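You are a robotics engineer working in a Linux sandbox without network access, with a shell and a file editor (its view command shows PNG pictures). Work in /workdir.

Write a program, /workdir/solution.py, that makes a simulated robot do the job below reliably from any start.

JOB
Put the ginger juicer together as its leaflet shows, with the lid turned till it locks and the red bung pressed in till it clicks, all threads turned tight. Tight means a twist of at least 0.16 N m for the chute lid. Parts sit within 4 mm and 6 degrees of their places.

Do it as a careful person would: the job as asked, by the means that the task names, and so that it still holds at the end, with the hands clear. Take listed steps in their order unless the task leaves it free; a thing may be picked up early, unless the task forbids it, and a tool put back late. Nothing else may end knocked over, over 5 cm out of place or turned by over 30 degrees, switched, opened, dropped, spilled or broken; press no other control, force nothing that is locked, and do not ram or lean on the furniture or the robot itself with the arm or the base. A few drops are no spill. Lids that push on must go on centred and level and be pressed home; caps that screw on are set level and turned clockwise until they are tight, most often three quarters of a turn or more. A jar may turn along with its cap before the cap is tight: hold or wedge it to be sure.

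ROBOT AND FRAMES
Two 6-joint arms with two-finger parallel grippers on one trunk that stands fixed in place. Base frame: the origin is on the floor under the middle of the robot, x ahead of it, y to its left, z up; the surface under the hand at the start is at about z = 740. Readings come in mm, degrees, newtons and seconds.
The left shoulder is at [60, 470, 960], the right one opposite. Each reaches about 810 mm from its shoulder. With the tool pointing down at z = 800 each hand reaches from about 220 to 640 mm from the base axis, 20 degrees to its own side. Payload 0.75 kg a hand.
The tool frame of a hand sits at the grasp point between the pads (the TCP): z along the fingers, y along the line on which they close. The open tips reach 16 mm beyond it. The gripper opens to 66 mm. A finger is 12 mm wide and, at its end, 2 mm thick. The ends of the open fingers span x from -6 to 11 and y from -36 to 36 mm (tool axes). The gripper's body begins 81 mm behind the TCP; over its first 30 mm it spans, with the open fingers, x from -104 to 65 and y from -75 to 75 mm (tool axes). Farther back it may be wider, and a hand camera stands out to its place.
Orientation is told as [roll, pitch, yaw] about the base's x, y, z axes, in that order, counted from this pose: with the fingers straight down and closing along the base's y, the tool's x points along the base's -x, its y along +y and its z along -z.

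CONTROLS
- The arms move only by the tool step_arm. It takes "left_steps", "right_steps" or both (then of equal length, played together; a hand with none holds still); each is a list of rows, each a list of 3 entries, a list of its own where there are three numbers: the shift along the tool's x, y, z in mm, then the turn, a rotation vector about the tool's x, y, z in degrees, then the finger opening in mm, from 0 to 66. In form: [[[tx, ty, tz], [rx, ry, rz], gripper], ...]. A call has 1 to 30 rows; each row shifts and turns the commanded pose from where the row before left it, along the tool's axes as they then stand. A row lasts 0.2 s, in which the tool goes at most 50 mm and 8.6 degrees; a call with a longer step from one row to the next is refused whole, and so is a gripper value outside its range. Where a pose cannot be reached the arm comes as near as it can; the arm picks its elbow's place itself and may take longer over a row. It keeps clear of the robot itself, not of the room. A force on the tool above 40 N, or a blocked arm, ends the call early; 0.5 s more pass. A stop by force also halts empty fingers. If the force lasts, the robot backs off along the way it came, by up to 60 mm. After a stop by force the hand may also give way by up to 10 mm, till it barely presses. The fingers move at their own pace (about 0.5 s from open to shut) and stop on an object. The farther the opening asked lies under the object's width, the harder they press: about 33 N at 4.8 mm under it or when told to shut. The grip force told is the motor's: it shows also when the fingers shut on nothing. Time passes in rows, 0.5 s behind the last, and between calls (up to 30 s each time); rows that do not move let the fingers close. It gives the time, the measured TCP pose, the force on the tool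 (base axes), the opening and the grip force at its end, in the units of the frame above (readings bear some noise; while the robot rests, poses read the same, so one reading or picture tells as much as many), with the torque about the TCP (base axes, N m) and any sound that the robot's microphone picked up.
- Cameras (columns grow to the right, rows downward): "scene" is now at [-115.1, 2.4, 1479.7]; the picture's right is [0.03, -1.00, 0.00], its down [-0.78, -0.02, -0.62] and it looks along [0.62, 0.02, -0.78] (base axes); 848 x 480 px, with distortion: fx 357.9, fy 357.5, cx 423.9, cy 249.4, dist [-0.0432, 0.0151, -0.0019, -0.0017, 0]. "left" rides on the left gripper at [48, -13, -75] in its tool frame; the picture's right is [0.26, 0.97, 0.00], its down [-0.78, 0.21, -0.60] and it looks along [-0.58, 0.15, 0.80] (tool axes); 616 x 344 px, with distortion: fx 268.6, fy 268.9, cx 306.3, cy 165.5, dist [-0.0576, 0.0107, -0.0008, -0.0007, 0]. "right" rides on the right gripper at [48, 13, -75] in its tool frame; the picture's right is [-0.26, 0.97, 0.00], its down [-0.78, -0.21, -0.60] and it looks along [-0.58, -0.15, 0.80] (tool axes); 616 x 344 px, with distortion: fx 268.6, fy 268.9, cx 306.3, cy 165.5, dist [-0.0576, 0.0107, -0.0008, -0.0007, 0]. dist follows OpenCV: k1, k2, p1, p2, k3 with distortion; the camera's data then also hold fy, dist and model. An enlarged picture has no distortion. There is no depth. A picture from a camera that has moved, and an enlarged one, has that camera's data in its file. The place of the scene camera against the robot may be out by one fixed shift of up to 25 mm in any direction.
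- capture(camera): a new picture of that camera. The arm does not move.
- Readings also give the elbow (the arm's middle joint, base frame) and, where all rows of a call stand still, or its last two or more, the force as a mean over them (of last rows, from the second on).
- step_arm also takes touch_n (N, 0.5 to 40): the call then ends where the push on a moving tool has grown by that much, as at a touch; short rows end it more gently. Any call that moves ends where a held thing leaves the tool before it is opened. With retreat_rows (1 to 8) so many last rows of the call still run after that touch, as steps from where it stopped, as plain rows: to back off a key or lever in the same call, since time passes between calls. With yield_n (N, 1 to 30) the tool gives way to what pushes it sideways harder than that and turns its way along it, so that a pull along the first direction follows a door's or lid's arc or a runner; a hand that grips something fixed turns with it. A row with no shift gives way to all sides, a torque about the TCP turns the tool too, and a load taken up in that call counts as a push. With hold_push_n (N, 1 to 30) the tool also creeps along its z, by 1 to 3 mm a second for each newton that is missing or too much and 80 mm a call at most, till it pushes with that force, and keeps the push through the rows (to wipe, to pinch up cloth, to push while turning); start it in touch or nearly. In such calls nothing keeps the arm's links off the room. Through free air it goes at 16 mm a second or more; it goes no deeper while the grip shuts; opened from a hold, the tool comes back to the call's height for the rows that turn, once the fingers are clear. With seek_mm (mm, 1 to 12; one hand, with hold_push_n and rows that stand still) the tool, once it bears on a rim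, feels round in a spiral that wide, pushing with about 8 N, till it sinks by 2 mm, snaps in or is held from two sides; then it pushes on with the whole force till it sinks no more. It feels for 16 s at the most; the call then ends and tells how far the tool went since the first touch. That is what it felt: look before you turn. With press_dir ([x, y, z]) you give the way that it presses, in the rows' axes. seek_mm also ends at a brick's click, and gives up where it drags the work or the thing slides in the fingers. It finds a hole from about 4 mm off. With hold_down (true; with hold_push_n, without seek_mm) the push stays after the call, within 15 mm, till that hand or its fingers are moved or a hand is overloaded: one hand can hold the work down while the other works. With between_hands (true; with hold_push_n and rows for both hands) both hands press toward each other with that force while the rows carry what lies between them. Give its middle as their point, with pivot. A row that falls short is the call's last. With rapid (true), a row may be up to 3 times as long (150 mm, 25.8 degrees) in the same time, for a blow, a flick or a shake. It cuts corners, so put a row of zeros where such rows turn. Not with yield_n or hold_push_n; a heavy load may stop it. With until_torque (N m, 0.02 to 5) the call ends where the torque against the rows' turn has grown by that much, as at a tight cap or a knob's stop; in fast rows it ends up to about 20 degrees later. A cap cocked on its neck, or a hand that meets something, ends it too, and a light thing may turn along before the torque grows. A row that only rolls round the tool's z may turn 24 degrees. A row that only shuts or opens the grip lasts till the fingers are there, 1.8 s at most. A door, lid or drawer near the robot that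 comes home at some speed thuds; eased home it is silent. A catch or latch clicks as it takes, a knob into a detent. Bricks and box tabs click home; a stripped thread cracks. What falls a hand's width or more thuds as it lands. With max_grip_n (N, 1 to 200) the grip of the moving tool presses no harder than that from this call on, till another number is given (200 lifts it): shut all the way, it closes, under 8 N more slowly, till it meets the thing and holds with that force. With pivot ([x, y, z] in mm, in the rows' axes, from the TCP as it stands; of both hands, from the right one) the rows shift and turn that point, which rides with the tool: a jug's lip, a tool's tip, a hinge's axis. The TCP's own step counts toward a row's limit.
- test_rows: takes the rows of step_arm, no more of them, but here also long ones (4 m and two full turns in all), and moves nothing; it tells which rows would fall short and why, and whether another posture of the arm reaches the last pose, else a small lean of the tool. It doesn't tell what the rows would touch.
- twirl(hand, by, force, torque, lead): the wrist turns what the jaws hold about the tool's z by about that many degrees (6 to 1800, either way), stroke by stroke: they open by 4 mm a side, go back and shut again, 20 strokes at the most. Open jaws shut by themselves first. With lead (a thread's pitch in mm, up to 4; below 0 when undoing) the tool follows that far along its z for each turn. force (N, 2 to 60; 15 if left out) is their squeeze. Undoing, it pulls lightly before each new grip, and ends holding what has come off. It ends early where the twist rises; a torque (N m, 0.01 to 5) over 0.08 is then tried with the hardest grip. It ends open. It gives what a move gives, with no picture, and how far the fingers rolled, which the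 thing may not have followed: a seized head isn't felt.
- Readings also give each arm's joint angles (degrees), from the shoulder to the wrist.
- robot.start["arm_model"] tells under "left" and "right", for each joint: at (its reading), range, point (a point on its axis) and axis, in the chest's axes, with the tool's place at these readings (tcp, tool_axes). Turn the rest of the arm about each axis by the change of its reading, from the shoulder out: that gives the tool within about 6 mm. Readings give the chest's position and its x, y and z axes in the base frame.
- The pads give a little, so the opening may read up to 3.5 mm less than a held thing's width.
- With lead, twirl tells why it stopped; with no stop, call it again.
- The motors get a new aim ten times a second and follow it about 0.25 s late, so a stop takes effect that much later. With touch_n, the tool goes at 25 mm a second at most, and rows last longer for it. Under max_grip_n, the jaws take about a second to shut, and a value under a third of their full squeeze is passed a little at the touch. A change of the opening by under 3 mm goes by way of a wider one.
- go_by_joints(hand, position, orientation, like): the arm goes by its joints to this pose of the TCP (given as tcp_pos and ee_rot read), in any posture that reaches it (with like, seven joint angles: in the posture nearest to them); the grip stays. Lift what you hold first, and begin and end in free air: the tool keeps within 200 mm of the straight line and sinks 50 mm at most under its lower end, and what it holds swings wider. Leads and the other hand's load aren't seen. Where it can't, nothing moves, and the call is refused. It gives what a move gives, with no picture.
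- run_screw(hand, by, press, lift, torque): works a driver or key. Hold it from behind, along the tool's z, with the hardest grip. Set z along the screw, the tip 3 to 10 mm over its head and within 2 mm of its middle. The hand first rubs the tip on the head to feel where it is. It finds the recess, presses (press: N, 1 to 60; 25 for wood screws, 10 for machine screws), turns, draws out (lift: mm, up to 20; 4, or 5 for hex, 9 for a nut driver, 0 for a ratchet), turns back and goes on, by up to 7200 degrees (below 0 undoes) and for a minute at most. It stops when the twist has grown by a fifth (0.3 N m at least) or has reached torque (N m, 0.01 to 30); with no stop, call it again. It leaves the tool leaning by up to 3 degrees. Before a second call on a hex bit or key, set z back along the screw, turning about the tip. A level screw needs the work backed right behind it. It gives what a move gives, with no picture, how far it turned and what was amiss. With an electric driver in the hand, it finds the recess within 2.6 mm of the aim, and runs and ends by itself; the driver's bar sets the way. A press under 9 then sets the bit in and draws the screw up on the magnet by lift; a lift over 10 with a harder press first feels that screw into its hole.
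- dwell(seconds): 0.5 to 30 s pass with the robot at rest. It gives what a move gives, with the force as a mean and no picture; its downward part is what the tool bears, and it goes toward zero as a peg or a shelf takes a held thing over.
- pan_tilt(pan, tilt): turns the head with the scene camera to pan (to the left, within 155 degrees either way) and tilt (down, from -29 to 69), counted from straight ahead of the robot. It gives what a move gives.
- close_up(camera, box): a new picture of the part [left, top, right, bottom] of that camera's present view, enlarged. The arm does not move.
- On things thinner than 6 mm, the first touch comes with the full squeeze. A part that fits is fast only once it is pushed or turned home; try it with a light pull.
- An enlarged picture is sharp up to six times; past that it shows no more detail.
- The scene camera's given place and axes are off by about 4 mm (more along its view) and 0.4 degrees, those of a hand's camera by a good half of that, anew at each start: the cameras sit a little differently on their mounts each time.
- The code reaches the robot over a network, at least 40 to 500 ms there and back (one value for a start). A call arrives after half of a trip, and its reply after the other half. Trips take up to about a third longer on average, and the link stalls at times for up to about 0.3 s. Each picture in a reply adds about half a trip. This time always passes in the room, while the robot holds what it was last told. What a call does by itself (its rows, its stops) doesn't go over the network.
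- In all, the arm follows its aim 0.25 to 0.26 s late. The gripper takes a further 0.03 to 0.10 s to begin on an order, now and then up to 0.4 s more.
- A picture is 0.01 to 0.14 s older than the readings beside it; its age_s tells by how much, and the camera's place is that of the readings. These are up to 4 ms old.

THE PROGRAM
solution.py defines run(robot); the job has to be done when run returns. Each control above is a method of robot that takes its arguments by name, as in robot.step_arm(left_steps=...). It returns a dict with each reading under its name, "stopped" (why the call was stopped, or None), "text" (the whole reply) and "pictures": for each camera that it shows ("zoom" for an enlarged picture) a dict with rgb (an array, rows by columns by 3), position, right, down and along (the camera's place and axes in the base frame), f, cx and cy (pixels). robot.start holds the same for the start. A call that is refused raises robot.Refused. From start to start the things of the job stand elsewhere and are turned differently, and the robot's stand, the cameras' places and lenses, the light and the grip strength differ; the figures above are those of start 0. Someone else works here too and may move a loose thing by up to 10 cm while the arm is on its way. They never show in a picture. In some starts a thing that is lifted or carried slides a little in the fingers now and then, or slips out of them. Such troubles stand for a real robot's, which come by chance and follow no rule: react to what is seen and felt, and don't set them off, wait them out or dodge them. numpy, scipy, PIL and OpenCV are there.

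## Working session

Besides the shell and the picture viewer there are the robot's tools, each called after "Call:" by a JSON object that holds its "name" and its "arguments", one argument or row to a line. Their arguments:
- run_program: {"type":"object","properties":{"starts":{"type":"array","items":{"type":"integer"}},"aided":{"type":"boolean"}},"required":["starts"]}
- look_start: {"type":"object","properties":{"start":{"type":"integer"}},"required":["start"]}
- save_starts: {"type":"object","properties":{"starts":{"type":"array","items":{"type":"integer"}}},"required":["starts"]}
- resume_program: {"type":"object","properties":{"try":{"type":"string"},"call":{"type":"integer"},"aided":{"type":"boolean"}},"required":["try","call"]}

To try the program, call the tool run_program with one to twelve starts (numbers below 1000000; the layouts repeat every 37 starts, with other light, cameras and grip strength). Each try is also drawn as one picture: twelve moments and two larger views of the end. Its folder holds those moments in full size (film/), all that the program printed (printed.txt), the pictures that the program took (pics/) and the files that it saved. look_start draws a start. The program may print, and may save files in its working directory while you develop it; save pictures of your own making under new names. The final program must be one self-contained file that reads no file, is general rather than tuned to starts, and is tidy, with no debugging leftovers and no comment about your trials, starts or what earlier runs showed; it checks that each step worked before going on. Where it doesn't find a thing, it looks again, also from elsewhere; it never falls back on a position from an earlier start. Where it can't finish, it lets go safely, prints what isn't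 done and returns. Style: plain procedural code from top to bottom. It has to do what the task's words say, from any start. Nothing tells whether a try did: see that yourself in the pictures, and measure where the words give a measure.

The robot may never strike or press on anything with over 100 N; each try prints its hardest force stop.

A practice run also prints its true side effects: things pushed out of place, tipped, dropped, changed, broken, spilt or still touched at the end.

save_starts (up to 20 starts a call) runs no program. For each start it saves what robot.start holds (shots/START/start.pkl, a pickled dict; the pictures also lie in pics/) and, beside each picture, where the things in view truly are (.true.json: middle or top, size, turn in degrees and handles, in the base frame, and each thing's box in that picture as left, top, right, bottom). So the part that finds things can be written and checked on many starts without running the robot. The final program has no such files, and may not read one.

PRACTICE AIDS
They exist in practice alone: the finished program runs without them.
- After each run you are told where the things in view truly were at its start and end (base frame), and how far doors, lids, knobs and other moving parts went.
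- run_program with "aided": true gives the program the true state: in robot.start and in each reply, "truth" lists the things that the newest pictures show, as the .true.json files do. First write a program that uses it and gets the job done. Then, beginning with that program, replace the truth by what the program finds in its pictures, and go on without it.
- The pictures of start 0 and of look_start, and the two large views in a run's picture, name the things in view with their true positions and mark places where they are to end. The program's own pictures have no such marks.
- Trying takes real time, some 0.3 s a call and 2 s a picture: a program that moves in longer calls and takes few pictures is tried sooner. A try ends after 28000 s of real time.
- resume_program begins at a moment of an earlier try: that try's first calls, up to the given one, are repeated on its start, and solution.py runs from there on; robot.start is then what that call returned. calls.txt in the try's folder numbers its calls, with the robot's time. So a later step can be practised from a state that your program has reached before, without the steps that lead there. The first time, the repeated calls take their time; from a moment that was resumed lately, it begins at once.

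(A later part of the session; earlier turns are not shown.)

```bash
cd /workdir; cat src/10_geometry.py src/20_shapes.py src/40_arm.py
```

```text
import collections
import contextlib
import functools
import itertools

import cv2
import numpy as np
from scipy.ndimage import maximum_filter
from scipy.spatial import ConvexHull, cKDTree
from scipy.spatial.transform import Rotation

UP = np.array([0.0, 0.0, 1.0])


# ---------------------------------------------------------------- poses

def unit(v):
    v = np.asarray(v, float)
    return v / np.maximum(np.linalg.norm(v, axis=-1, keepdims=True), 1e-12)


def turn(vector_deg):
    return cv2.Rodrigues(np.radians(np.asarray(vector_deg, float)))[0]


def turn_of(R):
    return Rotation.from_matrix(R).as_rotvec(degrees=True)


def frame(p=(0, 0, 0), R=None):
    T = np.eye(4)
    T[:3, 3] = p
    if R is not None:
        T[:3, :3] = R
    return T


def inverse(T):
    return frame(-T[:3, :3].T @ T[:3, 3], T[:3, :3].T)


def apply(T, points):
    return np.asarray(points, float) @ T[:3, :3].T + T[:3, 3]


def twist(six, pivot):
    """The motion that shifts by six[:3] (mm) and turns by six[3:] (degrees) about the pivot."""
    R = turn(six[3:])
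    return frame(pivot + six[:3] - R @ pivot, R)


def between(A, B, share):
    return frame(A[:3, 3] + share * (B[:3, 3] - A[:3, 3]), turn(share * turn_of(B[:3, :3] @ A[:3, :3].T)) @ A[:3, :3])


def angle_between(a, b):
    return float(np.degrees(np.arccos(np.clip(unit(a) @ unit(b), -1, 1))))


def swing(a, b):
    """The shortest rotation that takes direction a to direction b."""
    axis = np.cross(a, b)
    if np.linalg.norm(axis) < 1e-9:
        axis = np.cross(a, [0.8, 0.6, 0.0])
    return turn(unit(axis) * angle_between(a, b))


def heading(degrees):
    return np.array([np.cos(np.radians(degrees)), np.sin(np.radians(degrees)), 0.0])


def bearing(v):
    return float(np.degrees(np.arctan2(v[1], v[0])))


def wrap(degrees):
    return (degrees + 180.0) % 360.0 - 180.0


# ---------------------------------------------------------------- solids

def lathe(profile, colour, at=(0, 0), drawn=True):
    """A solid of revolution. The profile (radius, height) runs up the outside and down the inside."""
    a = np.array(profile, float)
    b = np.roll(a, -1, axis=0)
    normal = unit(np.c_[b[:, 1] - a[:, 1], a[:, 0] - b[:, 0]])
    before = np.roll(normal, 1, axis=0)
    centre = np.array([at[0], at[1], 0.0])
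    edges = [np.zeros((0, 10))]
    for (r, z), n0, n1 in zip(a, before, normal):
        if drawn and r > 0 and n0 @ n1 < 0.9:
            phi = np.linspace(0, 2 * np.pi, int(24 + 1.2 * r), endpoint=False)
            out = np.c_[np.cos(phi), np.sin(phi), 0 * phi]
            n = unit(n0 + n1)
            edges.append(np.c_[centre + r * out + z * UP, np.cross(UP, out), n[0] * out + n[1] * UP, np.ones_like(phi)])
    used = a[:, 0] + b[:, 0] > 0
    return dict(a=a[used], b=b[used], normal=normal[used], centre=centre, colour=colour, drawn=drawn,
                edges=np.vstack(edges), profile=a)


def block(corners, colour, drawn=True, pitch=4.0):
    """The convex solid around some points."""
    corners = np.array(corners, float)
    hull = ConvexHull(corners)
    edges = [np.zeros((0, 10))]
    for i, (face, others) in enumerate(zip(hull.simplices, hull.neighbors)):
        for k, j in enumerate(others):
            n0, n1 = hull.equations[i, :3], hull.equations[j, :3]
            if drawn and j > i and n0 @ n1 < 0.85:
                p, q = corners[np.delete(face, k)]
                count = int(np.clip(np.linalg.norm(q - p) / pitch, 1, 40))
                s = (np.arange(count)[:, None] + 0.5) / count
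                edges.append(np.c_[p + s * (q - p), np.tile(np.r_[unit(q - p), unit(n0 + n1), 1.0], (count, 1))])
    planes = np.unique(hull.equations.round(6), axis=0)
    return dict(planes=planes, corners=corners[hull.vertices], colour=colour, drawn=drawn, edges=np.vstack(edges))


def box(x, y, z, colour, **options):
    return block([(a, b, c) for a in x for b in y for c in z], colour, **options)


def slab(half_x, half_y, radius, z, colour, **options):
    """A plate with rounded corners."""
    outline = [(sx * (half_x - radius + radius * np.cos(a)), sy * (half_y - radius + radius * np.sin(a)))
               for sx in (-1, 1) for sy in (-1, 1) for a in np.radians(np.arange(0, 91, 22.5))]
    return block([(x, y, h) for x, y in outline for h in z], colour, **options)


def skin_of(solid, pitch=5.0):
    """Points all over a solid's surface, with their normals."""
    out = []
    if 'planes' in solid:
        hull = ConvexHull(solid['corners'])
        for face, plane in zip(hull.simplices, hull.equations):
            p, q, r = solid['corners'][face]
            n = int(np.clip(max(np.linalg.norm(q - p), np.linalg.norm(r - p), np.linalg.norm(r - q)) / pitch, 1, 30))
            out += [np.r_[p + (q - p) * i / n + (r - p) * j / n, plane[:3]] for i in range(n + 1) for j in range(n + 1 - i)]
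        out = np.array(out)
        return out[np.unique(np.round(out[:, :3] / (0.7 * pitch)), axis=0, return_index=True)[1]]
    for a, b, n in zip(solid['a'], solid['b'], solid['normal']):
        count = int(np.ceil(np.linalg.norm(b - a) / pitch))
        for r, z in a + (b - a) * (np.arange(count)[:, None] + 0.5) / count:
            phi = np.linspace(0, 2 * np.pi, int(4 + 2 * np.pi * r / pitch), endpoint=False)
            radial = np.c_[np.cos(phi), np.sin(phi), 0 * phi]
            out.append(np.c_[solid['centre'] + r * radial + z * UP, n[0] * radial + n[1] * UP])
    return np.vstack(out)


def shape(*solids, pitch=5.0, cord=None):
    """A rigid thing made of solids and perhaps a round cord (path, radius), with creases, surface points and bounding ball."""
    solids = [dict(s, skin=skin_of(s, pitch)) for s in solids]
    skin = np.vstack([s['skin'] for s in solids])
    middle = (skin[:, :3].min(0) + skin[:, :3].max(0)) / 2
    return dict(solids=solids, edges=np.vstack([s['edges'] for s in solids]), skin=skin, middle=middle, cord=cord,
                colours=np.concatenate([[s['colour']] * len(s['skin']) for s in solids]),
                reach=np.linalg.norm(skin[:, :3] - middle, axis=1).max() + 3)


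def hides(form, points, eye):
    """Which points (in the shape's frame) the shape hides from the eye."""
    hidden = np.zeros(len(points), bool)
    ray = eye - points
    s = np.clip(((form['middle'] - points) * ray).sum(1) / (ray * ray).sum(1), 0, 1)
    near = np.flatnonzero(np.linalg.norm(points + s[:, None] * ray - form['middle'], axis=1) < form['reach'])
    for solid in form['solids']:
        if solid['colour'] == 'clear' or not len(near):
            continue
        o, d = points[near], ray[near]
        if 'planes' in solid:
            height = o @ solid['planes'][:, :3].T + solid['planes'][:, 3]
            rate = d @ solid['planes'][:, :3].T + 1e-9
            t = -height / rate
            hit = np.maximum(np.where(rate < 0, t, 0).max(1), 0) < np.minimum(np.where(rate > 0, t, 1).min(1), 1)
        else:
            o = o - solid['centre']
            z0 = solid['a'][:, 1]
            rise = solid['b'][:, 1] - z0
            rise = np.where(np.abs(rise) < 0.01, 0.01, rise)
            slope = (solid['b'][:, 0] - solid['a'][:, 0]) / rise
            r, dr = solid['a'][:, 0] + slope * (o[:, 2:] - z0), slope * d[:, 2:]
            A = (d[:, :2] ** 2).sum(1)[:, None] - dr * dr + 1e-9
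            B = (o[:, :2] * d[:, :2]).sum(1)[:, None] - r * dr
            disc = B * B - A * ((o[:, :2] ** 2).sum(1)[:, None] - r * r)
            root = np.sqrt(np.maximum(disc, 0))
            hit = np.zeros(len(near), bool)
            for t in ((-B - root) / A, (-B + root) / A):
                along = (o[:, 2:] + t * d[:, 2:] - z0) / rise
                hit |= ((disc > 0) & (t > 0) & (t < 1) & (along >= 0) & (along <= 1)).any(1)
        hidden[near[hit]] = True
        near = near[~hit]
    return hidden


def outline_of(form, eye):
    """Creases and contour lines seen from the eye: rows of point, tangent, outward normal, weight."""
    rows = [form['edges']]
    if form['cord']:
        path, radius = form['cord']
        along = unit(np.gradient(path, axis=0))
        out = unit(np.cross(along, path - eye))
        rows += [np.c_[path + s * radius * out, along, s * out, np.ones(len(path))] for s in (-1, 1)]
    for solid in form['solids']:
        if 'planes' in solid or not solid['drawn']:
            continue
        e = eye - solid['centre']
        away, towards = max(np.hypot(e[0], e[1]), 1e-6), np.arctan2(e[1], e[0])
        for a, b, n in zip(solid['a'], solid['b'], solid['normal']):
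            count = int(np.linalg.norm(b - a) / 3.0)
            c = (a[0] - n[1] / n[0] * (e[2] - a[1])) / away if n[0] > 0.1 else 9
            if count and abs(c) < 0.98:
                rz = a + (b - a) * (np.arange(count)[:, None] + 0.5) / count
                for phi in (towards + np.arccos(c), towards - np.arccos(c)):
                    out = np.array([np.cos(phi), np.sin(phi), 0.0])
                    same = np.r_[n[0] * UP - n[1] * out, n[0] * out + n[1] * UP, 1.0]
                    rows.append(np.c_[solid['centre'] + rz[:, :1] * out + rz[:, 1:] * UP, np.tile(same, (count, 1))])
    return np.vstack(rows)


def gap_to(form, points):
    """Distance of points (in the shape's frame) from the shape; negative inside."""
    gap = np.full(len(points), 1e3)
    for solid in form['solids']:
        if 'planes' in solid:
            own = (points @ solid['planes'][:, :3].T + solid['planes'][:, 3]).max(1)
        else:
            q = points - solid['centre']
            r, z = np.hypot(q[:, 0], q[:, 1])[:, None], q[:, 2:]
            (r0, z0), (dr, dz) = solid['a'].T, (solid['b'] - solid['a']).T
            s = np.clip(((r - r0) * dr + (z - z0) * dz) / (dr * dr + dz * dz), 0, 1)
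            own = np.hypot(r - r0 - s * dr, z - z0 - s * dz).min(1)
            crossed = ((z0 > z) != (z0 + dz > z)) & (r < r0 + dr * (z - z0) / np.where(dz == 0, 1, dz))
            own = np.where(crossed.sum(1) % 2, -own, own)
        gap = np.minimum(gap, own)
    return gap



# ---------------------------------------------------------------- the juicer, the board and the hands (mm)

TABLE_Z, BOARD_Z = 740.0, 752.0
DECK_X, DECK_Z = 192.0, 843.0
BOARD_HALF = np.array([379.7, 167.3])
RING_X = 99.1
HOLDER_DEPTH = 6.0
SHAFT_END = 13.0


def cup_shape(colour):
    return shape(lathe([(0, 0), (27.1, 0), (28.4, 1.3), (28.4, 72), (25.4, 72), (25.4, 3), (0, 3)], colour))


def base_shape():
    solids = [slab(135.8, 59.8, 33.2, (0, 9.4), 'dark'),
              lathe([(0, 9.4), (58.2, 9.4), (58.2, 81.9), (51.9, 99.5), (0, 99.5)], 'white'),
              lathe([(45.6, 99.8), (51.2, 99.8), (51.2, 109), (47.6, 109), (45.6, 106)], 'steel'),
              lathe([(0, 100), (5.4, 100), (5.4, 121), (2.7, 125), (0, 125)], 'steel'),
              box((-13.2, 13.2), (53.3, 64.9), (60, 94.3), 'fork')]
    for s in (-1, 1):
        solids.append(lathe([(29.6, 9.4), (34.1, 9.4), (34.1, 17), (30.9, 17), (29.6, 14.7)], 'dark', at=(s * RING_X, 0)))
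        solids.append(block([(s * x, y, z) for y in (53.3, 64.9)
                             for x, z in ((6, 94.3), (13.9, 94.3), (13.9, 127.8), (9.7, 127.8), (6, 121))], 'fork'))
    return shape(*solids)


def auger_shape():
    s = np.linspace(0, 1, 80)
    radius = 22.2 - 4.0 * s
    thread = np.c_[radius * np.cos(4 * np.pi * s), radius * np.sin(4 * np.pi * s), 7.0 + 29.4 * s]
    return shape(lathe([(0, 0), (22.3, 0), (16, 40), (0, 40)], 'brown'),
                 lathe([(0, 40), (8, 40), (8, 53.9), (6.7, 55.2), (0, 55.2)], 'steel'), cord=(thread, 3.9))


def leaflet_shape():
    def leaning(solid, middle, colour, **options):
        return block((solid['corners'][:, ::-1] + middle) @ turn([0, -30, 0]), colour, **options)
    return shape(leaning(box((-149, 149), (-209, 209), (0, 2), 'white'), (0, 0, 149), 'white'),
                 leaning(slab(32.5, 73.3, 18, (-1, 0), 'dark'), (0, -120, 44), 'dark'),
                 leaning(slab(12, 32, 8, (-1, 0), 'dark'), (0, 40, 32), 'dark', drawn=False), pitch=14)


SHAPES = {
    'board': shape(slab(*BOARD_HALF, 8.4, (0, 12), 'wood'), pitch=40),
    'leaflet': leaflet_shape(),
    'base': base_shape(),
    'holder': shape(lathe([(7, 0), (15.9, 0), (15.9, 13.9), (7, 13.9)], 'wood'), pitch=3.5),
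    'juice cup': cup_shape('green'),
    'pulp cup': cup_shape('dark'),
    'sieve': shape(lathe([(0, 0), (21.5, 0), (23.5, 2), (23.5, 14), (29.1, 14), (29.1, 24.1), (24.9, 24.1), (20.8, 14.2),
                          (18.9, 4.1), (0, 4.1)], 'grey'), pitch=4),
    'bowl': shape(lathe([(8.8, 0), (42.7, 0), (44.6, 1.9), (44.6, 61.4), (40.9, 61.4), (40.9, 5.2), (8.8, 5.2)], 'clear'),
                  box((-91.3, -43), (-11.7, 11.7), (13, 25.3), 'green'),
                  lathe([(6.1, 25.3), (10.4, 25.3), (10.4, 33.8), (6.1, 33.8)], 'green', at=(-77.3, 0)),
                  box((43, 89.2), (-14.6, 14.6), (14, 31.8), 'dark'),
                  box((-4.6, 4.6), (43, 63.6), (12.6, 35.8), 'dark')),
    'bung': shape(lathe([(0, 0), (4, 0), (5.5, 1.5), (5.5, 8), (10.4, 8), (10.4, 20.3), (9.2, 22.2), (0, 22.2)], 'red'), pitch=3),
    'cage': shape(lathe([(35, 40), (39.7, 40), (39.7, 49.9), (36.1, 49.9), (35, 48.3)], 'orange'),
                  lathe([(35, 0), (37, 0), (39.7, 2.8), (39.7, 6.8), (35, 6.8)], 'orange'), pitch=4),
    'strainer': shape(lathe([(30.4, 44.7), (33.7, 44.7), (33.7, 55.6), (31.3, 55.6), (30.4, 54)], 'dark'),
                      lathe([(30.4, 8.6), (33.7, 8.6), (33.7, 44.7), (30.4, 44.7)], 'mesh', drawn=False),
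                      lathe([(29, 0), (31.3, 0), (32.2, 3), (32.2, 8.6), (27, 8.6)], 'dark')),
    'auger': auger_shape(),
    'lid': shape(lathe([(45.5, 0), (49.1, 0), (49.1, 12.7), (48, 14.6), (24.3, 14.6), (24.3, 53.3), (21, 53.3), (19.8, 51.7),
                        (19.8, 10.6), (45.5, 10.6)], 'dark')),
    'hopper': shape(lathe([(15.7, 0), (17.4, 0), (18.8, 1.4), (18.8, 14), (23, 14), (29.5, 19.9), (29.5, 32), (25.85, 32),
                           (25.85, 20.2), (15.7, 18.4)], 'white'), pitch=4),
    'pusher': shape(lathe([(0, 0), (12.5, 0), (14.2, 1.7), (14.2, 43.9), (20.9, 43.9), (20.9, 48.9), (11, 48.9), (12.5, 73),
                           (11.7, 76), (10.1, 78), (0, 78)], 'green'), pitch=4),
}


def part(seat, entry, into, grips, fall=0.0, sinks=0.0):
    """Where a part is set on the base, how far above that it starts to engage, what takes it, how it can be held
    (radius and height of the pads' middle, thickness there, and 1 from the top or -1 from the bottom),
    how far it may slide home by itself, and how much lower it ends when it is fastened."""
    return dict(seat=np.array(seat, float), entry=entry, into=into, grips=grips, fall=fall, sinks=sinks)


CUP_GRIPS = [(0, 58, 56.8, 1), (26.9, 67, 3.0, 1), (0, 24, 56.8, -1)]
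PARTS = {
    'juice cup': part((-RING_X, 0, 9.4), 8, 'base', CUP_GRIPS),
    'pulp cup': part((RING_X, 0, 9.4), 8, 'base', CUP_GRIPS),
    'sieve': part((-RING_X, 0, 67.4), 14, 'juice cup', [(0, 20.5, 58.2, 1), (27, 20.5, 4.2, 1), (0, 6, 47.0, -1)], fall=2),
    'bowl': part((0, 0, 100), 25, 'base', [(42.7, 54.5, 3.7, 1)]),
    'bung': part((-77.3, 0, 132.1), 2, 'bowl', [(0, 17, 20.8, 1), (0, 13, 20.8, -1)], sinks=6.3),
    'cage': part((0, 0, 105.2), 56, 'bowl', [(37.4, 45, 4.7, 1), (37.4, 4, 4.7, -1)], fall=19),
    'strainer': part((0, 0, 105.2), 56, 'cage', [(32, 50.5, 3.3, 1), (30, 4.5, 4.5, -1)], fall=12),
    'auger': part((0, 0, 105.2), 56, 'strainer', [(0, 49, 16.0, 1), (0, 12, 46.0, -1)], fall=4),
    'lid': part((0, 0, 156), 6, 'bowl', [(0, 40, 48.6, 1), (47.3, 5, 3.6, -1)], sinks=3.0),
    'hopper': part((0, 0, 189), 17, 'lid', [(0, 27, 59.0, 1), (27.7, 27.5, 3.7, 1), (0, 7, 37.6, -1)]),
    'pusher': part((0, 0, 165), 56, 'hopper', [(0, 65, 24.0, 1), (0, 24, 28.4, -1)], fall=2),
}

WIDEST = 66.0
PAD = np.array([3.9, 0.0, 12.0])


def finger_solids(side, spare):
    """The end and the root of a finger whose tip touches y = 0, thickened by some spare."""
    def level(z, x0, x1, y0, y1):
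        return [(x, side * y, z) for x in (x0 - spare, x1 + spare) for y in (y0 - spare, y1 + spare)]
    waist = level(-25, -15.2, 17.2, 3.7, 19.1)
    end = block(level(16 + spare, -1, 8.8, -0.1, 1.8) + waist, 'dark', drawn=not spare, pitch=1.5)
    edges = end['edges']
    end['edges'] = edges[(edges[:, 2] > -24) & ((edges[:, 6] < 0.3) | (side * edges[:, 7] > -0.3))]
    root = block(waist + level(-46, -26, 27, 5.6, 26.5) + level(-54, -27, 28.5, 6.5, 27) + level(-72, -19, 19, 7, 27),
                 'dark', drawn=False)
    return end, root


FINGER_ENDS = {side: shape(finger_solids(side, 0)[0], pitch=4.5) for side in (-1, 1)}
FINGER_ROOTS = {side: shape(finger_solids(side, 0)[1], pitch=14) for side in (-1, 1)}
FINGER_SCREENS = {side: shape(*finger_solids(side, 1.2), pitch=14) for side in (-1, 1)}
PALM = shape(box((-20, 20), (-76, 76), (-100, -69), 'dark', drawn=False),
             box((19, 65), (-24, 24), (-111, -65), 'dark', drawn=False),
             block([(x, y, z) for y in (-25, 25) for x, z in ((-19, -81), (-104, -88), (-112, -100), (-100, -145), (-19, -135))],
                   'dark', drawn=False),
             box((-40, 30), (-32, 32), (-215, -100), 'dark', drawn=False), pitch=16)
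LIMB = shape(lathe([(0, -20), (36, -20), (36, 320), (0, 320)], 'dark', drawn=False), pitch=25)

# ---------------------------------------------------------------- the arms

HANDS = ('left', 'right')
TOOL_DOWN = np.diag([-1.0, 1.0, -1.0])
SHOULDER = {'left': np.array([60.0, 470.0, 960.0]), 'right': np.array([60.0, -470.0, 960.0])}
UPPER_ARM, FOREARM, HAND_LENGTH, CRANK = 305.9, 300.0, 199.8, 11.31
JOINT_LOW = np.array([-150.0, -95.0, 24.0, -165.0, 14.0, -169.0])
JOINT_HIGH = np.array([150.0, 67.0, 165.0, 165.0, 122.0, 169.0])


def about_y(degrees):
    c, s = np.cos(np.radians(degrees)), np.sin(np.radians(degrees))
    return np.array([[c, 0, s], [0, 1, 0], [-s, 0, c]])


def about_z(degrees):
    c, s = np.cos(np.radians(degrees)), np.sin(np.radians(degrees))
    return np.array([[c, -s, 0], [s, c, 0], [0, 0, 1]])


def links(hand, q):
    """Frames of the upper arm, the forearm, the wrist and the tool; z runs along each."""
    upper = frame(SHOULDER[hand], about_z(q[0]) @ about_y(q[1] + CRANK))
    fore = frame(upper[:3, 3] + UPPER_ARM * upper[:3, 2], about_z(q[0]) @ about_y(q[1] + q[2]) @ about_z(q[3]))
    wrist = frame(fore[:3, 3] + FOREARM * fore[:3, 2], fore[:3, :3] @ about_y(q[4]))
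    return upper, fore, wrist, frame(wrist[:3, 3] + HAND_LENGTH * wrist[:3, 2], wrist[:3, :3] @ about_z(q[5]))


def tool_at(hand, q):
    return links(hand, q)[3]


def joints_for(hand, T, slack=0.0):
    """Joint angles that put the tool at T, well inside their ranges and away from a straight wrist; or None."""
    x, y, z = T[:3, 3] - HAND_LENGTH * T[:3, 2] - SHOULDER[hand]
    bend = (x * x + y * y + z * z - UPPER_ARM ** 2 - FOREARM ** 2) / (2 * UPPER_ARM * FOREARM)
    if abs(bend) >= 1:
        return None
    bend = np.arccos(bend)
    lean = np.arctan2(np.hypot(x, y), z) - np.arctan2(FOREARM * np.sin(bend), UPPER_ARM + FOREARM * np.cos(bend))
    azimuth = np.degrees(np.arctan2(y, x))
    W = (about_z(azimuth) @ about_y(np.degrees(lean + bend))).T @ T[:3, :3]
    q = np.r_[azimuth, np.degrees(lean) - CRANK, np.degrees(bend) + CRANK,
              np.degrees([np.arctan2(W[1, 2], W[0, 2]), np.arccos(np.clip(W[2, 2], -1, 1)), np.arctan2(W[2, 1], -W[2, 0])])]
    return q if (q > JOINT_LOW - slack).all() and (q < JOINT_HIGH + slack).all() else None


def jacobian(hand, q):
    """How the tool shifts (mm) and turns (degrees) for a degree of each joint."""
    upper, fore, wrist, tool = links(hand, q)
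    axes = np.array([UP, upper[:3, 1], upper[:3, 1], fore[:3, 2], wrist[:3, 1], tool[:3, 2]])
    centres = np.array([upper[:3, 3], upper[:3, 3], fore[:3, 3], wrist[:3, 3], wrist[:3, 3], tool[:3, 3]])
    return np.vstack([np.radians(np.cross(axes, tool[:3, 3] - centres)).T, axes.T])


def read_pose(reply, hand):
    R = Rotation.from_euler('xyz', reply[hand + '_ee_rot'], degrees=True).as_matrix()
    return frame(reply[hand + '_tcp_pos'], R @ TOOL_DOWN)
```

```bash
cd /workdir; cat src/50_motion.py src/55_routes.py src/60_looking.py
```

```text
# ---------------------------------------------------------------- where a hand truly is

SAG = np.array([0.0, 0.15, 0.15, 0.4, 0.4, 0.0])
STICTION = np.array([0.11, 0.05, 0.08, 0.17, 0.19, 0.17])
LOAD_STICTION = np.array([0.0, 0.1, 0.1, 0.0, 0.0, 0.0])
ROOM_PIVOT = np.array([450.0, 0.0, 800.0])
OFFSET, FLEX, TOOL, ROOM, LOCAL = slice(0, 6), slice(6, 12), slice(12, 18), slice(18, 24), slice(24, 30)
ERROR_PRIOR = np.r_[0.8, 0.8, 1.0, 1.5, 1.5, 1.5, 0, 0.08, 0.08, 0.5, 0.5, 0, 3, 3, 3, 1.2, 1.2, 1.2,
                    11, 11, 3, 0.4, 0.4, 0.6, 0.9, 0.9, 0.9, 0.3, 0.3, 0.3]


def weight_torques(hand, q):
    """What the arm's own weight puts on each joint (N m)."""
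    upper, fore, wrist, tool = links(hand, q)
    at_wrist = 7.8 * (tool[:3, 3] - 10 * tool[:3, 0] - 110 * tool[:3, 2] - wrist[:3, 3])
    at_elbow = at_wrist + (7.8 * FOREARM + 7.4 * 170) * fore[:3, 2]
    at_shoulder = at_elbow + (15.2 * UPPER_ARM + 7.8 * 200) * upper[:3, 2]
    pairs = ((upper[:3, 1], at_shoulder), (upper[:3, 1], at_elbow), (fore[:3, 2], at_wrist), (wrist[:3, 1], at_wrist))
    return np.array([0.0] + [axis[1] * moment[0] - axis[0] * moment[1] for axis, moment in pairs] + [0.0]) / 1000


def new_arm(reply, hand):
    q = joints_for(hand, read_pose(reply, hand), 200)
    return dict(hand=hand, q=q, aim=q - SAG * weight_torques(hand, q), trim=np.zeros(6), opening=WIDEST,
                width=reply[hand + '_width'], error=np.zeros(30), doubt=np.diag(ERROR_PRIOR ** 2), oriented=False,
                held=None, grasp=None, grip=None, exit=None)


def true_pose(arm, q=None):
    """Where the fingers are in the room when the joints read q."""
    q, e = arm['q'] if q is None else q, arm['error']
    T = tool_at(arm['hand'], q + e[OFFSET] + e[FLEX] * weight_torques(arm['hand'], q)) @ twist(e[TOOL], np.zeros(3))
    T = twist(e[ROOM], ROOM_PIVOT) @ T
    return twist(e[LOCAL], T[:3, 3]) @ T


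def joints_to(arm, T, slack=0.0):
    """The joint readings at which the fingers truly are at T, or None."""
    e = arm['error']
    T = inverse(twist(e[ROOM], ROOM_PIVOT)) @ twist(-e[LOCAL], T[:3, 3]) @ T @ inverse(twist(e[TOOL], np.zeros(3)))
    q = joints_for(arm['hand'], T, 30)
    if q is None:
        return None
    q = q - e[OFFSET] - e[FLEX] * weight_torques(arm['hand'], q)
    return q if (q > JOINT_LOW - slack).all() and (q < JOINT_HIGH + slack).all() else None


def error_effects(arm):
    """How the true pose shifts and turns with each entry of the arm's error."""
    J, T = jacobian(arm['hand'], arm['q']), tool_at(arm['hand'], arm['q'])
    room = np.eye(6)
    room[:3, 3:] = np.radians(np.cross(np.eye(3), T[:3, 3] - ROOM_PIVOT)).T
    return np.hstack([J, J * weight_torques(arm['hand'], arm['q']), np.kron(np.eye(2), T[:3, :3]), room, np.eye(6)])


def learn_error(arm, shift, remaining):
    """Take in that a picture put the hand off by this shift, with this uncertainty left."""
    H = error_effects(arm)
    before = H @ arm['doubt'] @ H.T
    gain = arm['doubt'] @ H.T @ np.linalg.inv(before)
    arm['error'] = arm['error'] + gain @ shift
    arm['doubt'] = arm['doubt'] - gain @ (before - remaining) @ gain.T


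def take_readings(arm, T):
    """Note a new reading of the tool. The local part of the error fades as the arm moves on."""
    q = joints_for(arm['hand'], T, 200)
    if q is None:
        return
    kept = np.ones(30)
    kept[LOCAL] = 0.985 * np.exp(-np.linalg.norm(q - arm['q']) / 40)
    arm['q'], arm['error'], arm['trim'] = q, arm['error'] * kept, arm['trim'] * kept[LOCAL]
    arm['doubt'] = arm['doubt'] * np.outer(kept, kept) + np.diag((1 - kept ** 2) * ERROR_PRIOR ** 2)


# ---------------------------------------------------------------- moving an arm

class Trouble(Exception):
    """A step did not go as planned."""


def note_reply(job, arm, reply, aim):
    job['sounds'] += [line for line in reply['text'].splitlines() if line.startswith('heard')]
    if 'out of reach' in reply['text']:
        reply['stopped'] = reply['stopped'] or 'out of reach'
    take_readings(arm, read_pose(reply, arm['hand']))
    arm['width'], arm['joints'] = reply[arm['hand'] + '_width'], list(reply[arm['hand'] + '_joint angles'])
    arm['aim'] = aim_for(arm, arm['q'], 0) if reply['stopped'] else aim
    if arm['held']:
        job['things'][arm['held']]['T'] = true_pose(arm) @ inverse(arm['grasp'])


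def aim_for(arm, q, way):
    """What to ask of the joints so that they come to rest at q, each arriving from the side given by way."""
    load = weight_torques(arm['hand'], q)
    return q - SAG * load + (STICTION + LOAD_STICTION * np.abs(load)) * way + arm['trim']


def send(job, arm, aims, **options):
    """Drive the joints' aim through these points, one row each."""
    hand = arm['hand']
    poses = [tool_at(hand, arm['aim'])]
    for goal in (tool_at(hand, q) for q in aims):
        start, step = poses[-1], inverse(poses[-1]) @ goal
        count = 1 + int(max(np.linalg.norm(step[:3, 3]) / 48, np.linalg.norm(turn_of(step[:3, :3])) / 8.3))
        poses += [between(start, goal, (k + 1) / count) for k in range(count)]
    steps = [inverse(a) @ b for a, b in zip(poses, poses[1:])]
    rows = [[step[:3, 3].tolist(), turn_of(step[:3, :3]).tolist(), float(arm['opening'])] for step in steps]
    for first in range(0, len(rows), 30):
        reply = job['robot'].step_arm(**{hand + '_steps': rows[first:first + 30]}, **options)
        note_reply(job, arm, reply, aims[-1])
        if reply['stopped']:
            break
    return reply


def drive(job, arm, path, **options):
    """Move through these joint readings."""
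    aims, behind, way = [], arm['q'], np.zeros(6)
    for q in path:
        ahead = np.abs(q - behind) > 0.1
        way, behind = np.where(ahead, np.sign(q - behind), way), np.where(ahead, q, behind)
        aims.append(aim_for(arm, q, way))
    return send(job, arm, aims, **options)


def nudge(job, arm, T, free=True):
    """A short and exact move to T. In free air, what it misses by is trimmed off the moves that follow."""
    q = joints_to(arm, T, 5)
    if q is None or np.abs(q - arm['q']).max() > 25:
        raise Trouble('a pose is out of reach')
    way = np.sign(q - arm['q']) * np.clip(np.abs(q - arm['q']) / 0.12, 0, 1)
    aim = aim_for(arm, q, way)
    asked = tool_at(arm['hand'], aim)
    try:
        reply = job['robot'].go_by_joints(
            hand=arm['hand'], position=asked[:3, 3].tolist(), like=arm['joints'],
            orientation=Rotation.from_matrix(asked[:3, :3] @ TOOL_DOWN).as_euler('xyz', degrees=True).tolist())
        note_reply(job, arm, reply, aim)
    except job['robot'].Refused as e:  # dev
        say('REFUSED', e)  # dev
        reply = send(job, arm, [aim])  # dev
    except job['robot'].Refused:
        reply = send(job, arm, [aim])
    if free and not reply['stopped']:
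        arm['trim'] = np.clip(arm['trim'] + 0.35 * (q - arm['q']), -0.8, 0.8)
    return reply


def glide(job, arm, T, pace=8.0, **options):
    """Move the fingers along a straight line to T, by about so many mm a row."""
    start = true_pose(arm)
    length = max(np.linalg.norm(T[:3, 3] - start[:3, 3]), 4 * np.linalg.norm(turn_of(T[:3, :3] @ start[:3, :3].T)))
    count = int(length / pace) + 1
    path = [joints_to(arm, between(start, T, (k + 1) / count), 5) for k in range(count)]
    if any(q is None for q in path) or np.abs(np.diff([arm['q']] + path, axis=0)).max() > 25:
        raise Trouble('a straight move is out of reach')
    return drive(job, arm, path, **options)


def miss(arm, T, point):
    """By how much a point that rides with the tool misses where it would be with the tool at T."""
    return apply(true_pose(arm), point) - apply(T, point)


def settle(job, arm, T, point=PAD, within=0.9, weights=(1, 1, 0.5)):
    """Go to T and correct till the point is there, as far as the sticky joints let it."""
    if np.linalg.norm(miss(arm, T, point)) > 12:
        glide(job, arm, T)
    for attempt in range(8):
        if np.linalg.norm(miss(arm, T, point) * weights) < within * (1 + 0.1 * attempt):
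            break
        nudge(job, arm, T)
        say('  nudge', miss(arm, T, point), arm['trim'])  # dev


def set_fingers(job, arm, opening, **options):
    arm['opening'] = float(np.clip(opening, 0, WIDEST))
    return send(job, arm, [arm['aim']], **options)


def raised(T, by, direction=UP):
    return frame(T[:3, 3] + by * direction, T[:3, :3])


# ---------------------------------------------------------------- keeping clear

def ground_under(job, points):
    inside = np.abs(apply(inverse(job['things']['board']['T']), points)[..., :2]) < BOARD_HALF + 2
    return np.where(points[..., 0] < DECK_X, DECK_Z, np.where(inside.all(-1), BOARD_Z, TABLE_Z))


def finger_bodies(T, width, shapes):
    return [dict(shape=shapes[side], T=T @ frame([0, side * width / 2, 0])) for side in (-1, 1)]


def arm_bodies(arm):
    """The fingers, the palm, the forearm and the upper arm, where they are now."""
    T = true_pose(arm)
    upper, fore, _, _ = links(arm['hand'], arm['q'])
    off = T @ inverse(tool_at(arm['hand'], arm['q']))
    return finger_bodies(T, arm['width'], FINGER_SCREENS) + [
        dict(shape=PALM, T=T), dict(shape=LIMB, T=off @ fore), dict(shape=LIMB, T=off @ upper)]


def surface(bodies):
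    return np.vstack([apply(body['T'], body['shape']['skin'][:, :3]) for body in bodies])


def others_than(job, name):
    return [thing for other, thing in job['things'].items() if other not in (name, 'board')]


def obstacles(job, without, more=()):
    """The surfaces of all things but one, ready for distance queries."""
    return cKDTree(surface(others_than(job, without) + list(more)))


def other_arm(job, arm):
    return job['arms'][HANDS[arm['hand'] == 'left']]


def clearance(job, tree, points, far=45.0):
    points = points[points[:, 2] < tree.maxes[2] + far]
    if not len(points):
        return far
    nearest = tree.query(points, distance_upper_bound=far)[0].min()
    return float(min(far, nearest, (points[:, 2] - ground_under(job, points)).min()))


@functools.lru_cache(64)
def hand_points(width):
    """Surface points in the tool's frame: of the finger ends, and of the rest of the hand."""
    return (surface(finger_bodies(np.eye(4), width, FINGER_ENDS)),
            surface(finger_bodies(np.eye(4), width, FINGER_ROOTS) + [dict(shape=PALM, T=np.eye(4))]))


def forearm_points(hand, q):
    return apply(links(hand, q)[1], LIMB['skin'][:, :3])


def lifted_to(arm, q, height):
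    """The same hand pose at a greater height, drawn back towards the shoulder as far as that needs."""
    T = true_pose(arm, q)
    if height <= T[2, 3]:
        return q
    back = unit((SHOULDER[arm['hand']] - T[:3, 3]) * [1, 1, 0])
    for retreat in np.arange(0, 160, 15):
        high = joints_to(arm, raised(raised(T, height - T[2, 3]), retreat, back), 4)
        if high is not None and np.abs(high - q).max() < 90:
            return high
    return q


def rows_through(hand, corners, pace=30.0):
    """Joint readings, one for each row, along straight stretches in joint space; slower at the corners."""
    path = []
    for a, b in zip(corners, corners[1:]):
        if np.abs(b - a).max() < 0.01:
            continue
        poses = [tool_at(hand, a + (b - a) * s) for s in np.linspace(0, 1, 13)]
        longest = max(max(np.linalg.norm(B[:3, 3] - A[:3, 3]) / pace, np.linalg.norm(turn_of(B[:3, :3] @ A[:3, :3].T)) / 6.5)
                      for A, B in zip(poses, poses[1:]))
        weights = np.r_[0.4, np.ones(int(12 * longest)), 0.6, 0.3]
        path += [a + (b - a) * s for s in np.cumsum(weights) / weights.sum()]
    return path or [corners[-1]]


def route(job, arm, goal):
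    """Corners of a way to the goal that keeps clear, and by how much it falls short of the clearance wanted."""
    tree = obstacles(job, arm['held'], arm_bodies(other_arm(job, arm)))
    points = np.vstack(hand_points(max(arm['opening'], arm['width'])))
    if arm['held']:
        points = np.vstack([points, apply(inverse(arm['grasp']), SHAPES[arm['held']]['skin'][::3, :3])])

    def room_at(q):
        return clearance(job, tree, np.vstack([apply(true_pose(arm, q), points), forearm_points(arm['hand'], q)]))

    ends = [(true_pose(arm, q)[:3, 3], max(room_at(q), 1.0)) for q in (arm['q'], goal)]
    ways = []
    for height in (0, 850, 890, 930, 970, 1010, 1060, 1120, 1180):
        corners = [arm['q'], lifted_to(arm, arm['q'], height), lifted_to(arm, goal, height), goal]
        shortfall = 0.0
        for q in rows_through(arm['hand'], corners, 20.0):
            place = true_pose(arm, q)[:3, 3]
            wanted = min(32.0, *[0.7 * room + 0.2 * np.linalg.norm(place - end) for end, room in ends])
            shortfall = max(shortfall, 1 - room_at(q) / wanted)
            if ways and shortfall >= min(way[1] for way in ways):
                break
        ways.append((corners, shortfall))
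        if shortfall <= 0:
            break
    return min(ways, key=lambda way: way[1])


def travel(job, arm, goal):
    """Go through free air to these joint readings."""
    if goal is None:
        raise Trouble('a pose is out of reach')
    corners, shortfall = route(job, arm, goal)
    if shortfall > 0.6:
        raise Trouble('there is no clear way')
    reply = drive(job, arm, rows_through(arm['hand'], corners))
    if reply['stopped']:
        raise Trouble('a move was stopped: %s' % reply['stopped'])


def rest_for(arm):
    """Joints that keep the arm out of the head camera's view and out of the other arm's way."""
    rest = joints_for(arm['hand'], frame([215, np.sign(SHOULDER[arm['hand']][1]) * 520, 1120], TOOL_DOWN))
    rest[5] = np.clip(arm['q'][5], -150, 150)
    return rest


def park(job, arm):
    if np.abs(rest_for(arm) - arm['q']).max() > 4:
        travel(job, arm, rest_for(arm))


# ---------------------------------------------------------------- looking with a hand's camera

def calibrate_camera(arm, reply):
    """Find where the camera sits on the hand, from the outline of the fingers in its picture."""
    view = view_of(reply['pictures'][arm['hand']])
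    view['T'] = arm['nominal'] = inverse(read_pose(reply, arm['hand'])) @ view['T']
    fit([view], finger_bodies(np.eye(4), arm['width'], FINGER_ENDS), [freedom([view], view['T'][:3, 3], 2.3, 0.2)], guesses=60)
    arm['camera'], arm['views'] = view['T'], [view]


def hand_view(job, arm):
    view = view_of(job['robot'].capture(camera=arm['hand'])['pictures'][arm['hand']])
    take_readings(arm, view['T'] @ inverse(arm['nominal']))
    T = true_pose(arm)
    view['T'], view['screens'] = T @ arm['camera'], finger_bodies(T, arm['width'], FINGER_SCREENS)
    if arm['held']:
        job['things'][arm['held']]['T'] = T @ inverse(arm['grasp'])
    return view


def middle_of(thing):
    return apply(thing['T'], thing['shape']['middle'])


def carried_by(job, name):
    """A thing and all the mounted parts that ride on it."""
    return [name] + [n for rider in job['mounted'] if PARTS[rider]['into'] == name for n in carried_by(job, rider)]


def under(name):
    """The things that a mounted part rides on, each with how far it may have slid since the last look (mm)."""
    into = PARTS[name]['into']
    return {'base': 0.3} if into == 'base' else {into: 0.9 if into == 'bowl' else 0.4, **under(into)}


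def play(job, name, mm):
    """The freedom of a thing that may be off by about so many mm, staying on what it rests on."""
    thing = job['things'][name]
    members = [job['things'][n] for n in carried_by(job, name)]
    degrees = np.degrees(mm / thing['shape']['reach'])
    spin = degrees if name in ('board', 'base', 'bowl', 'auger') else 0.01
    if name in job['mounted'] or thing['T'][2, 2] > 0.9995:
        lean = min(0.5 * mm, 0.4) if name in job['mounted'] else 0.02
        return freedom(members, thing['T'][:3, 3], [mm, mm, lean], [lean, lean, spin], thing['T'][:3, :3])
    return freedom(members, middle_of(thing), mm, [degrees, degrees, spin], thing['T'][:3, :3])


def scene_view(job, centre, size):
    """An enlarged picture from the head's camera that spans about so many mm around a point."""
    wide = job['scene']
    pixel, depth = project(wide, centre)
    height, width = wide['image'].shape[:2]
    half = np.clip(size * wide['f'][0] / depth[0] / height, 1 / 6, 1) * np.array([width, height]) / 2
    middle = np.clip(pixel[0], half, [width, height] - half)
    view = view_of(job['robot'].close_up(camera='scene', box=np.r_[middle - half, middle + half].tolist())['pictures']['zoom'])
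    view['T'] = job['scene shift'] @ view['T']
    view['screens'] = [body for arm in job['arms'].values() for body in arm_bodies(arm)]
    return view


def in_view(view, thing):
    pixels, depth = project(view, middle_of(thing))
    margin = -view['f'][0] * thing['shape']['reach'] / max(depth[0], 30)
    return bool(in_picture(view, pixels, depth, margin)[0] and depth[0] < 1.6 * view['f'][0])


def fit_held(job, arm, view):
    """Find how the held part sits between the fingers; gives the freedom that it is left with."""
    thing, T = job['things'][arm['held']], true_pose(arm)
    start, tries = thing['T'], []
    for mm, degrees, guesses in (([1.5, 0.8, 1.5], [2, 3, 2], 40), ([5, 2, 5], [5, 14, 10], 150)):
        thing['T'] = start
        slip = freedom([thing], apply(T, PAD), mm, degrees, T[:3, :3])
        share = fit([view], [thing], [slip], guesses=guesses)[0][0]
        tries.append((share - 0.04 * len(tries), thing['T'], slip))
        if share > 0.9:
            break
    _, thing['T'], slip = max(tries, key=lambda t: t[0])
    return dict(slip, root=np.linalg.cholesky(4 * slip['doubt'] + 0.1 * np.eye(6)))


def look(job, arm, from_head=None, **loose):
    """Take a picture with the hand's camera, and one of a point from the head if asked, and correct by them the
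    hand's pose, its load and the loose things (name=mm).

    Gives, for each thing in view, the share of its edges that were seen and their number.
    """
    things = job['things']
    views = arm['views'] = [hand_view(job, arm)]
    if from_head is not None:
        views.append(scene_view(job, from_head, 190))
    slips = [fit_held(job, arm, views[0])] if arm['held'] else []
    names = [name for name, thing in things.items()
             if name in ('board', 'base', arm['held']) or (name != 'leaflet' and any(in_view(view, thing) for view in views))]
    before = {name: thing['T'] for name, thing in things.items()}
    H = error_effects(arm)
    rig = dict(members=[views[0]] + views[0]['screens'] + [things[arm['held']] for _ in slips], pivot=true_pose(arm)[:3, 3],
               root=np.linalg.cholesky(H @ arm['doubt'] @ H.T))
    freedoms = [rig] + slips + [play(job, name, mm) for name, mm in loose.items() if name in names]
    guesses = int(np.clip(25 * np.abs(rig['root'][:3]).max() + 15 * max(loose.values(), default=0), 30, 250))
    seen = dict(zip(names, fit(views, [things[name] for name in names], freedoms, guesses=guesses)))
    standing = np.array([seen[name] for name in names if name != arm['held']])
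    seen['all'] = (standing[:, 0] @ standing[:, 1] / max(standing[:, 1].sum(), 1), int(standing[:, 1].sum()))
    if seen['all'][0] > 0.45 and seen['all'][1] > 30:
        learn_error(arm, rig['shift'], rig['doubt'])
    else:
        for name, T in before.items():
            things[name]['T'] = T
    if arm['held']:
        arm['grasp'] = inverse(things[arm['held']]['T']) @ true_pose(arm)
    report_look(job, arm, views, seen, rig)  # dev
    return seen


def well_seen(seen, name, share=0.55):
    return name in seen and seen[name][0] > share and seen[name][1] >= 20


def refit(job, views, name, starts, mm, degrees):
    """Fit a part to these views from each of some poses, the likeliest first, and keep what fits best."""
    thing, others, tries = job['things'][name], others_than(job, name), []
    for T in starts:
        thing['T'] = T
        loose = freedom([thing], middle_of(thing), mm, [degrees, degrees, degrees if name in YAWS else 0.01], T[:3, :3])
        share, count = fit(views, [thing], [loose], others, int(30 + 25 * mm))[0]
        tries.append((count * (share - 0.5) * (0.8 if tries else 1), share, thing['T']))
    say('refit', name, [(round(a), round(b, 2), T[:3, 3].round(1), round(angle_between(T[:3, 2], UP), 1)) for a, b, T in tries])  # dev
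    _, share, thing['T'] = max(tries, key=lambda entry: entry[0])
    return share
```

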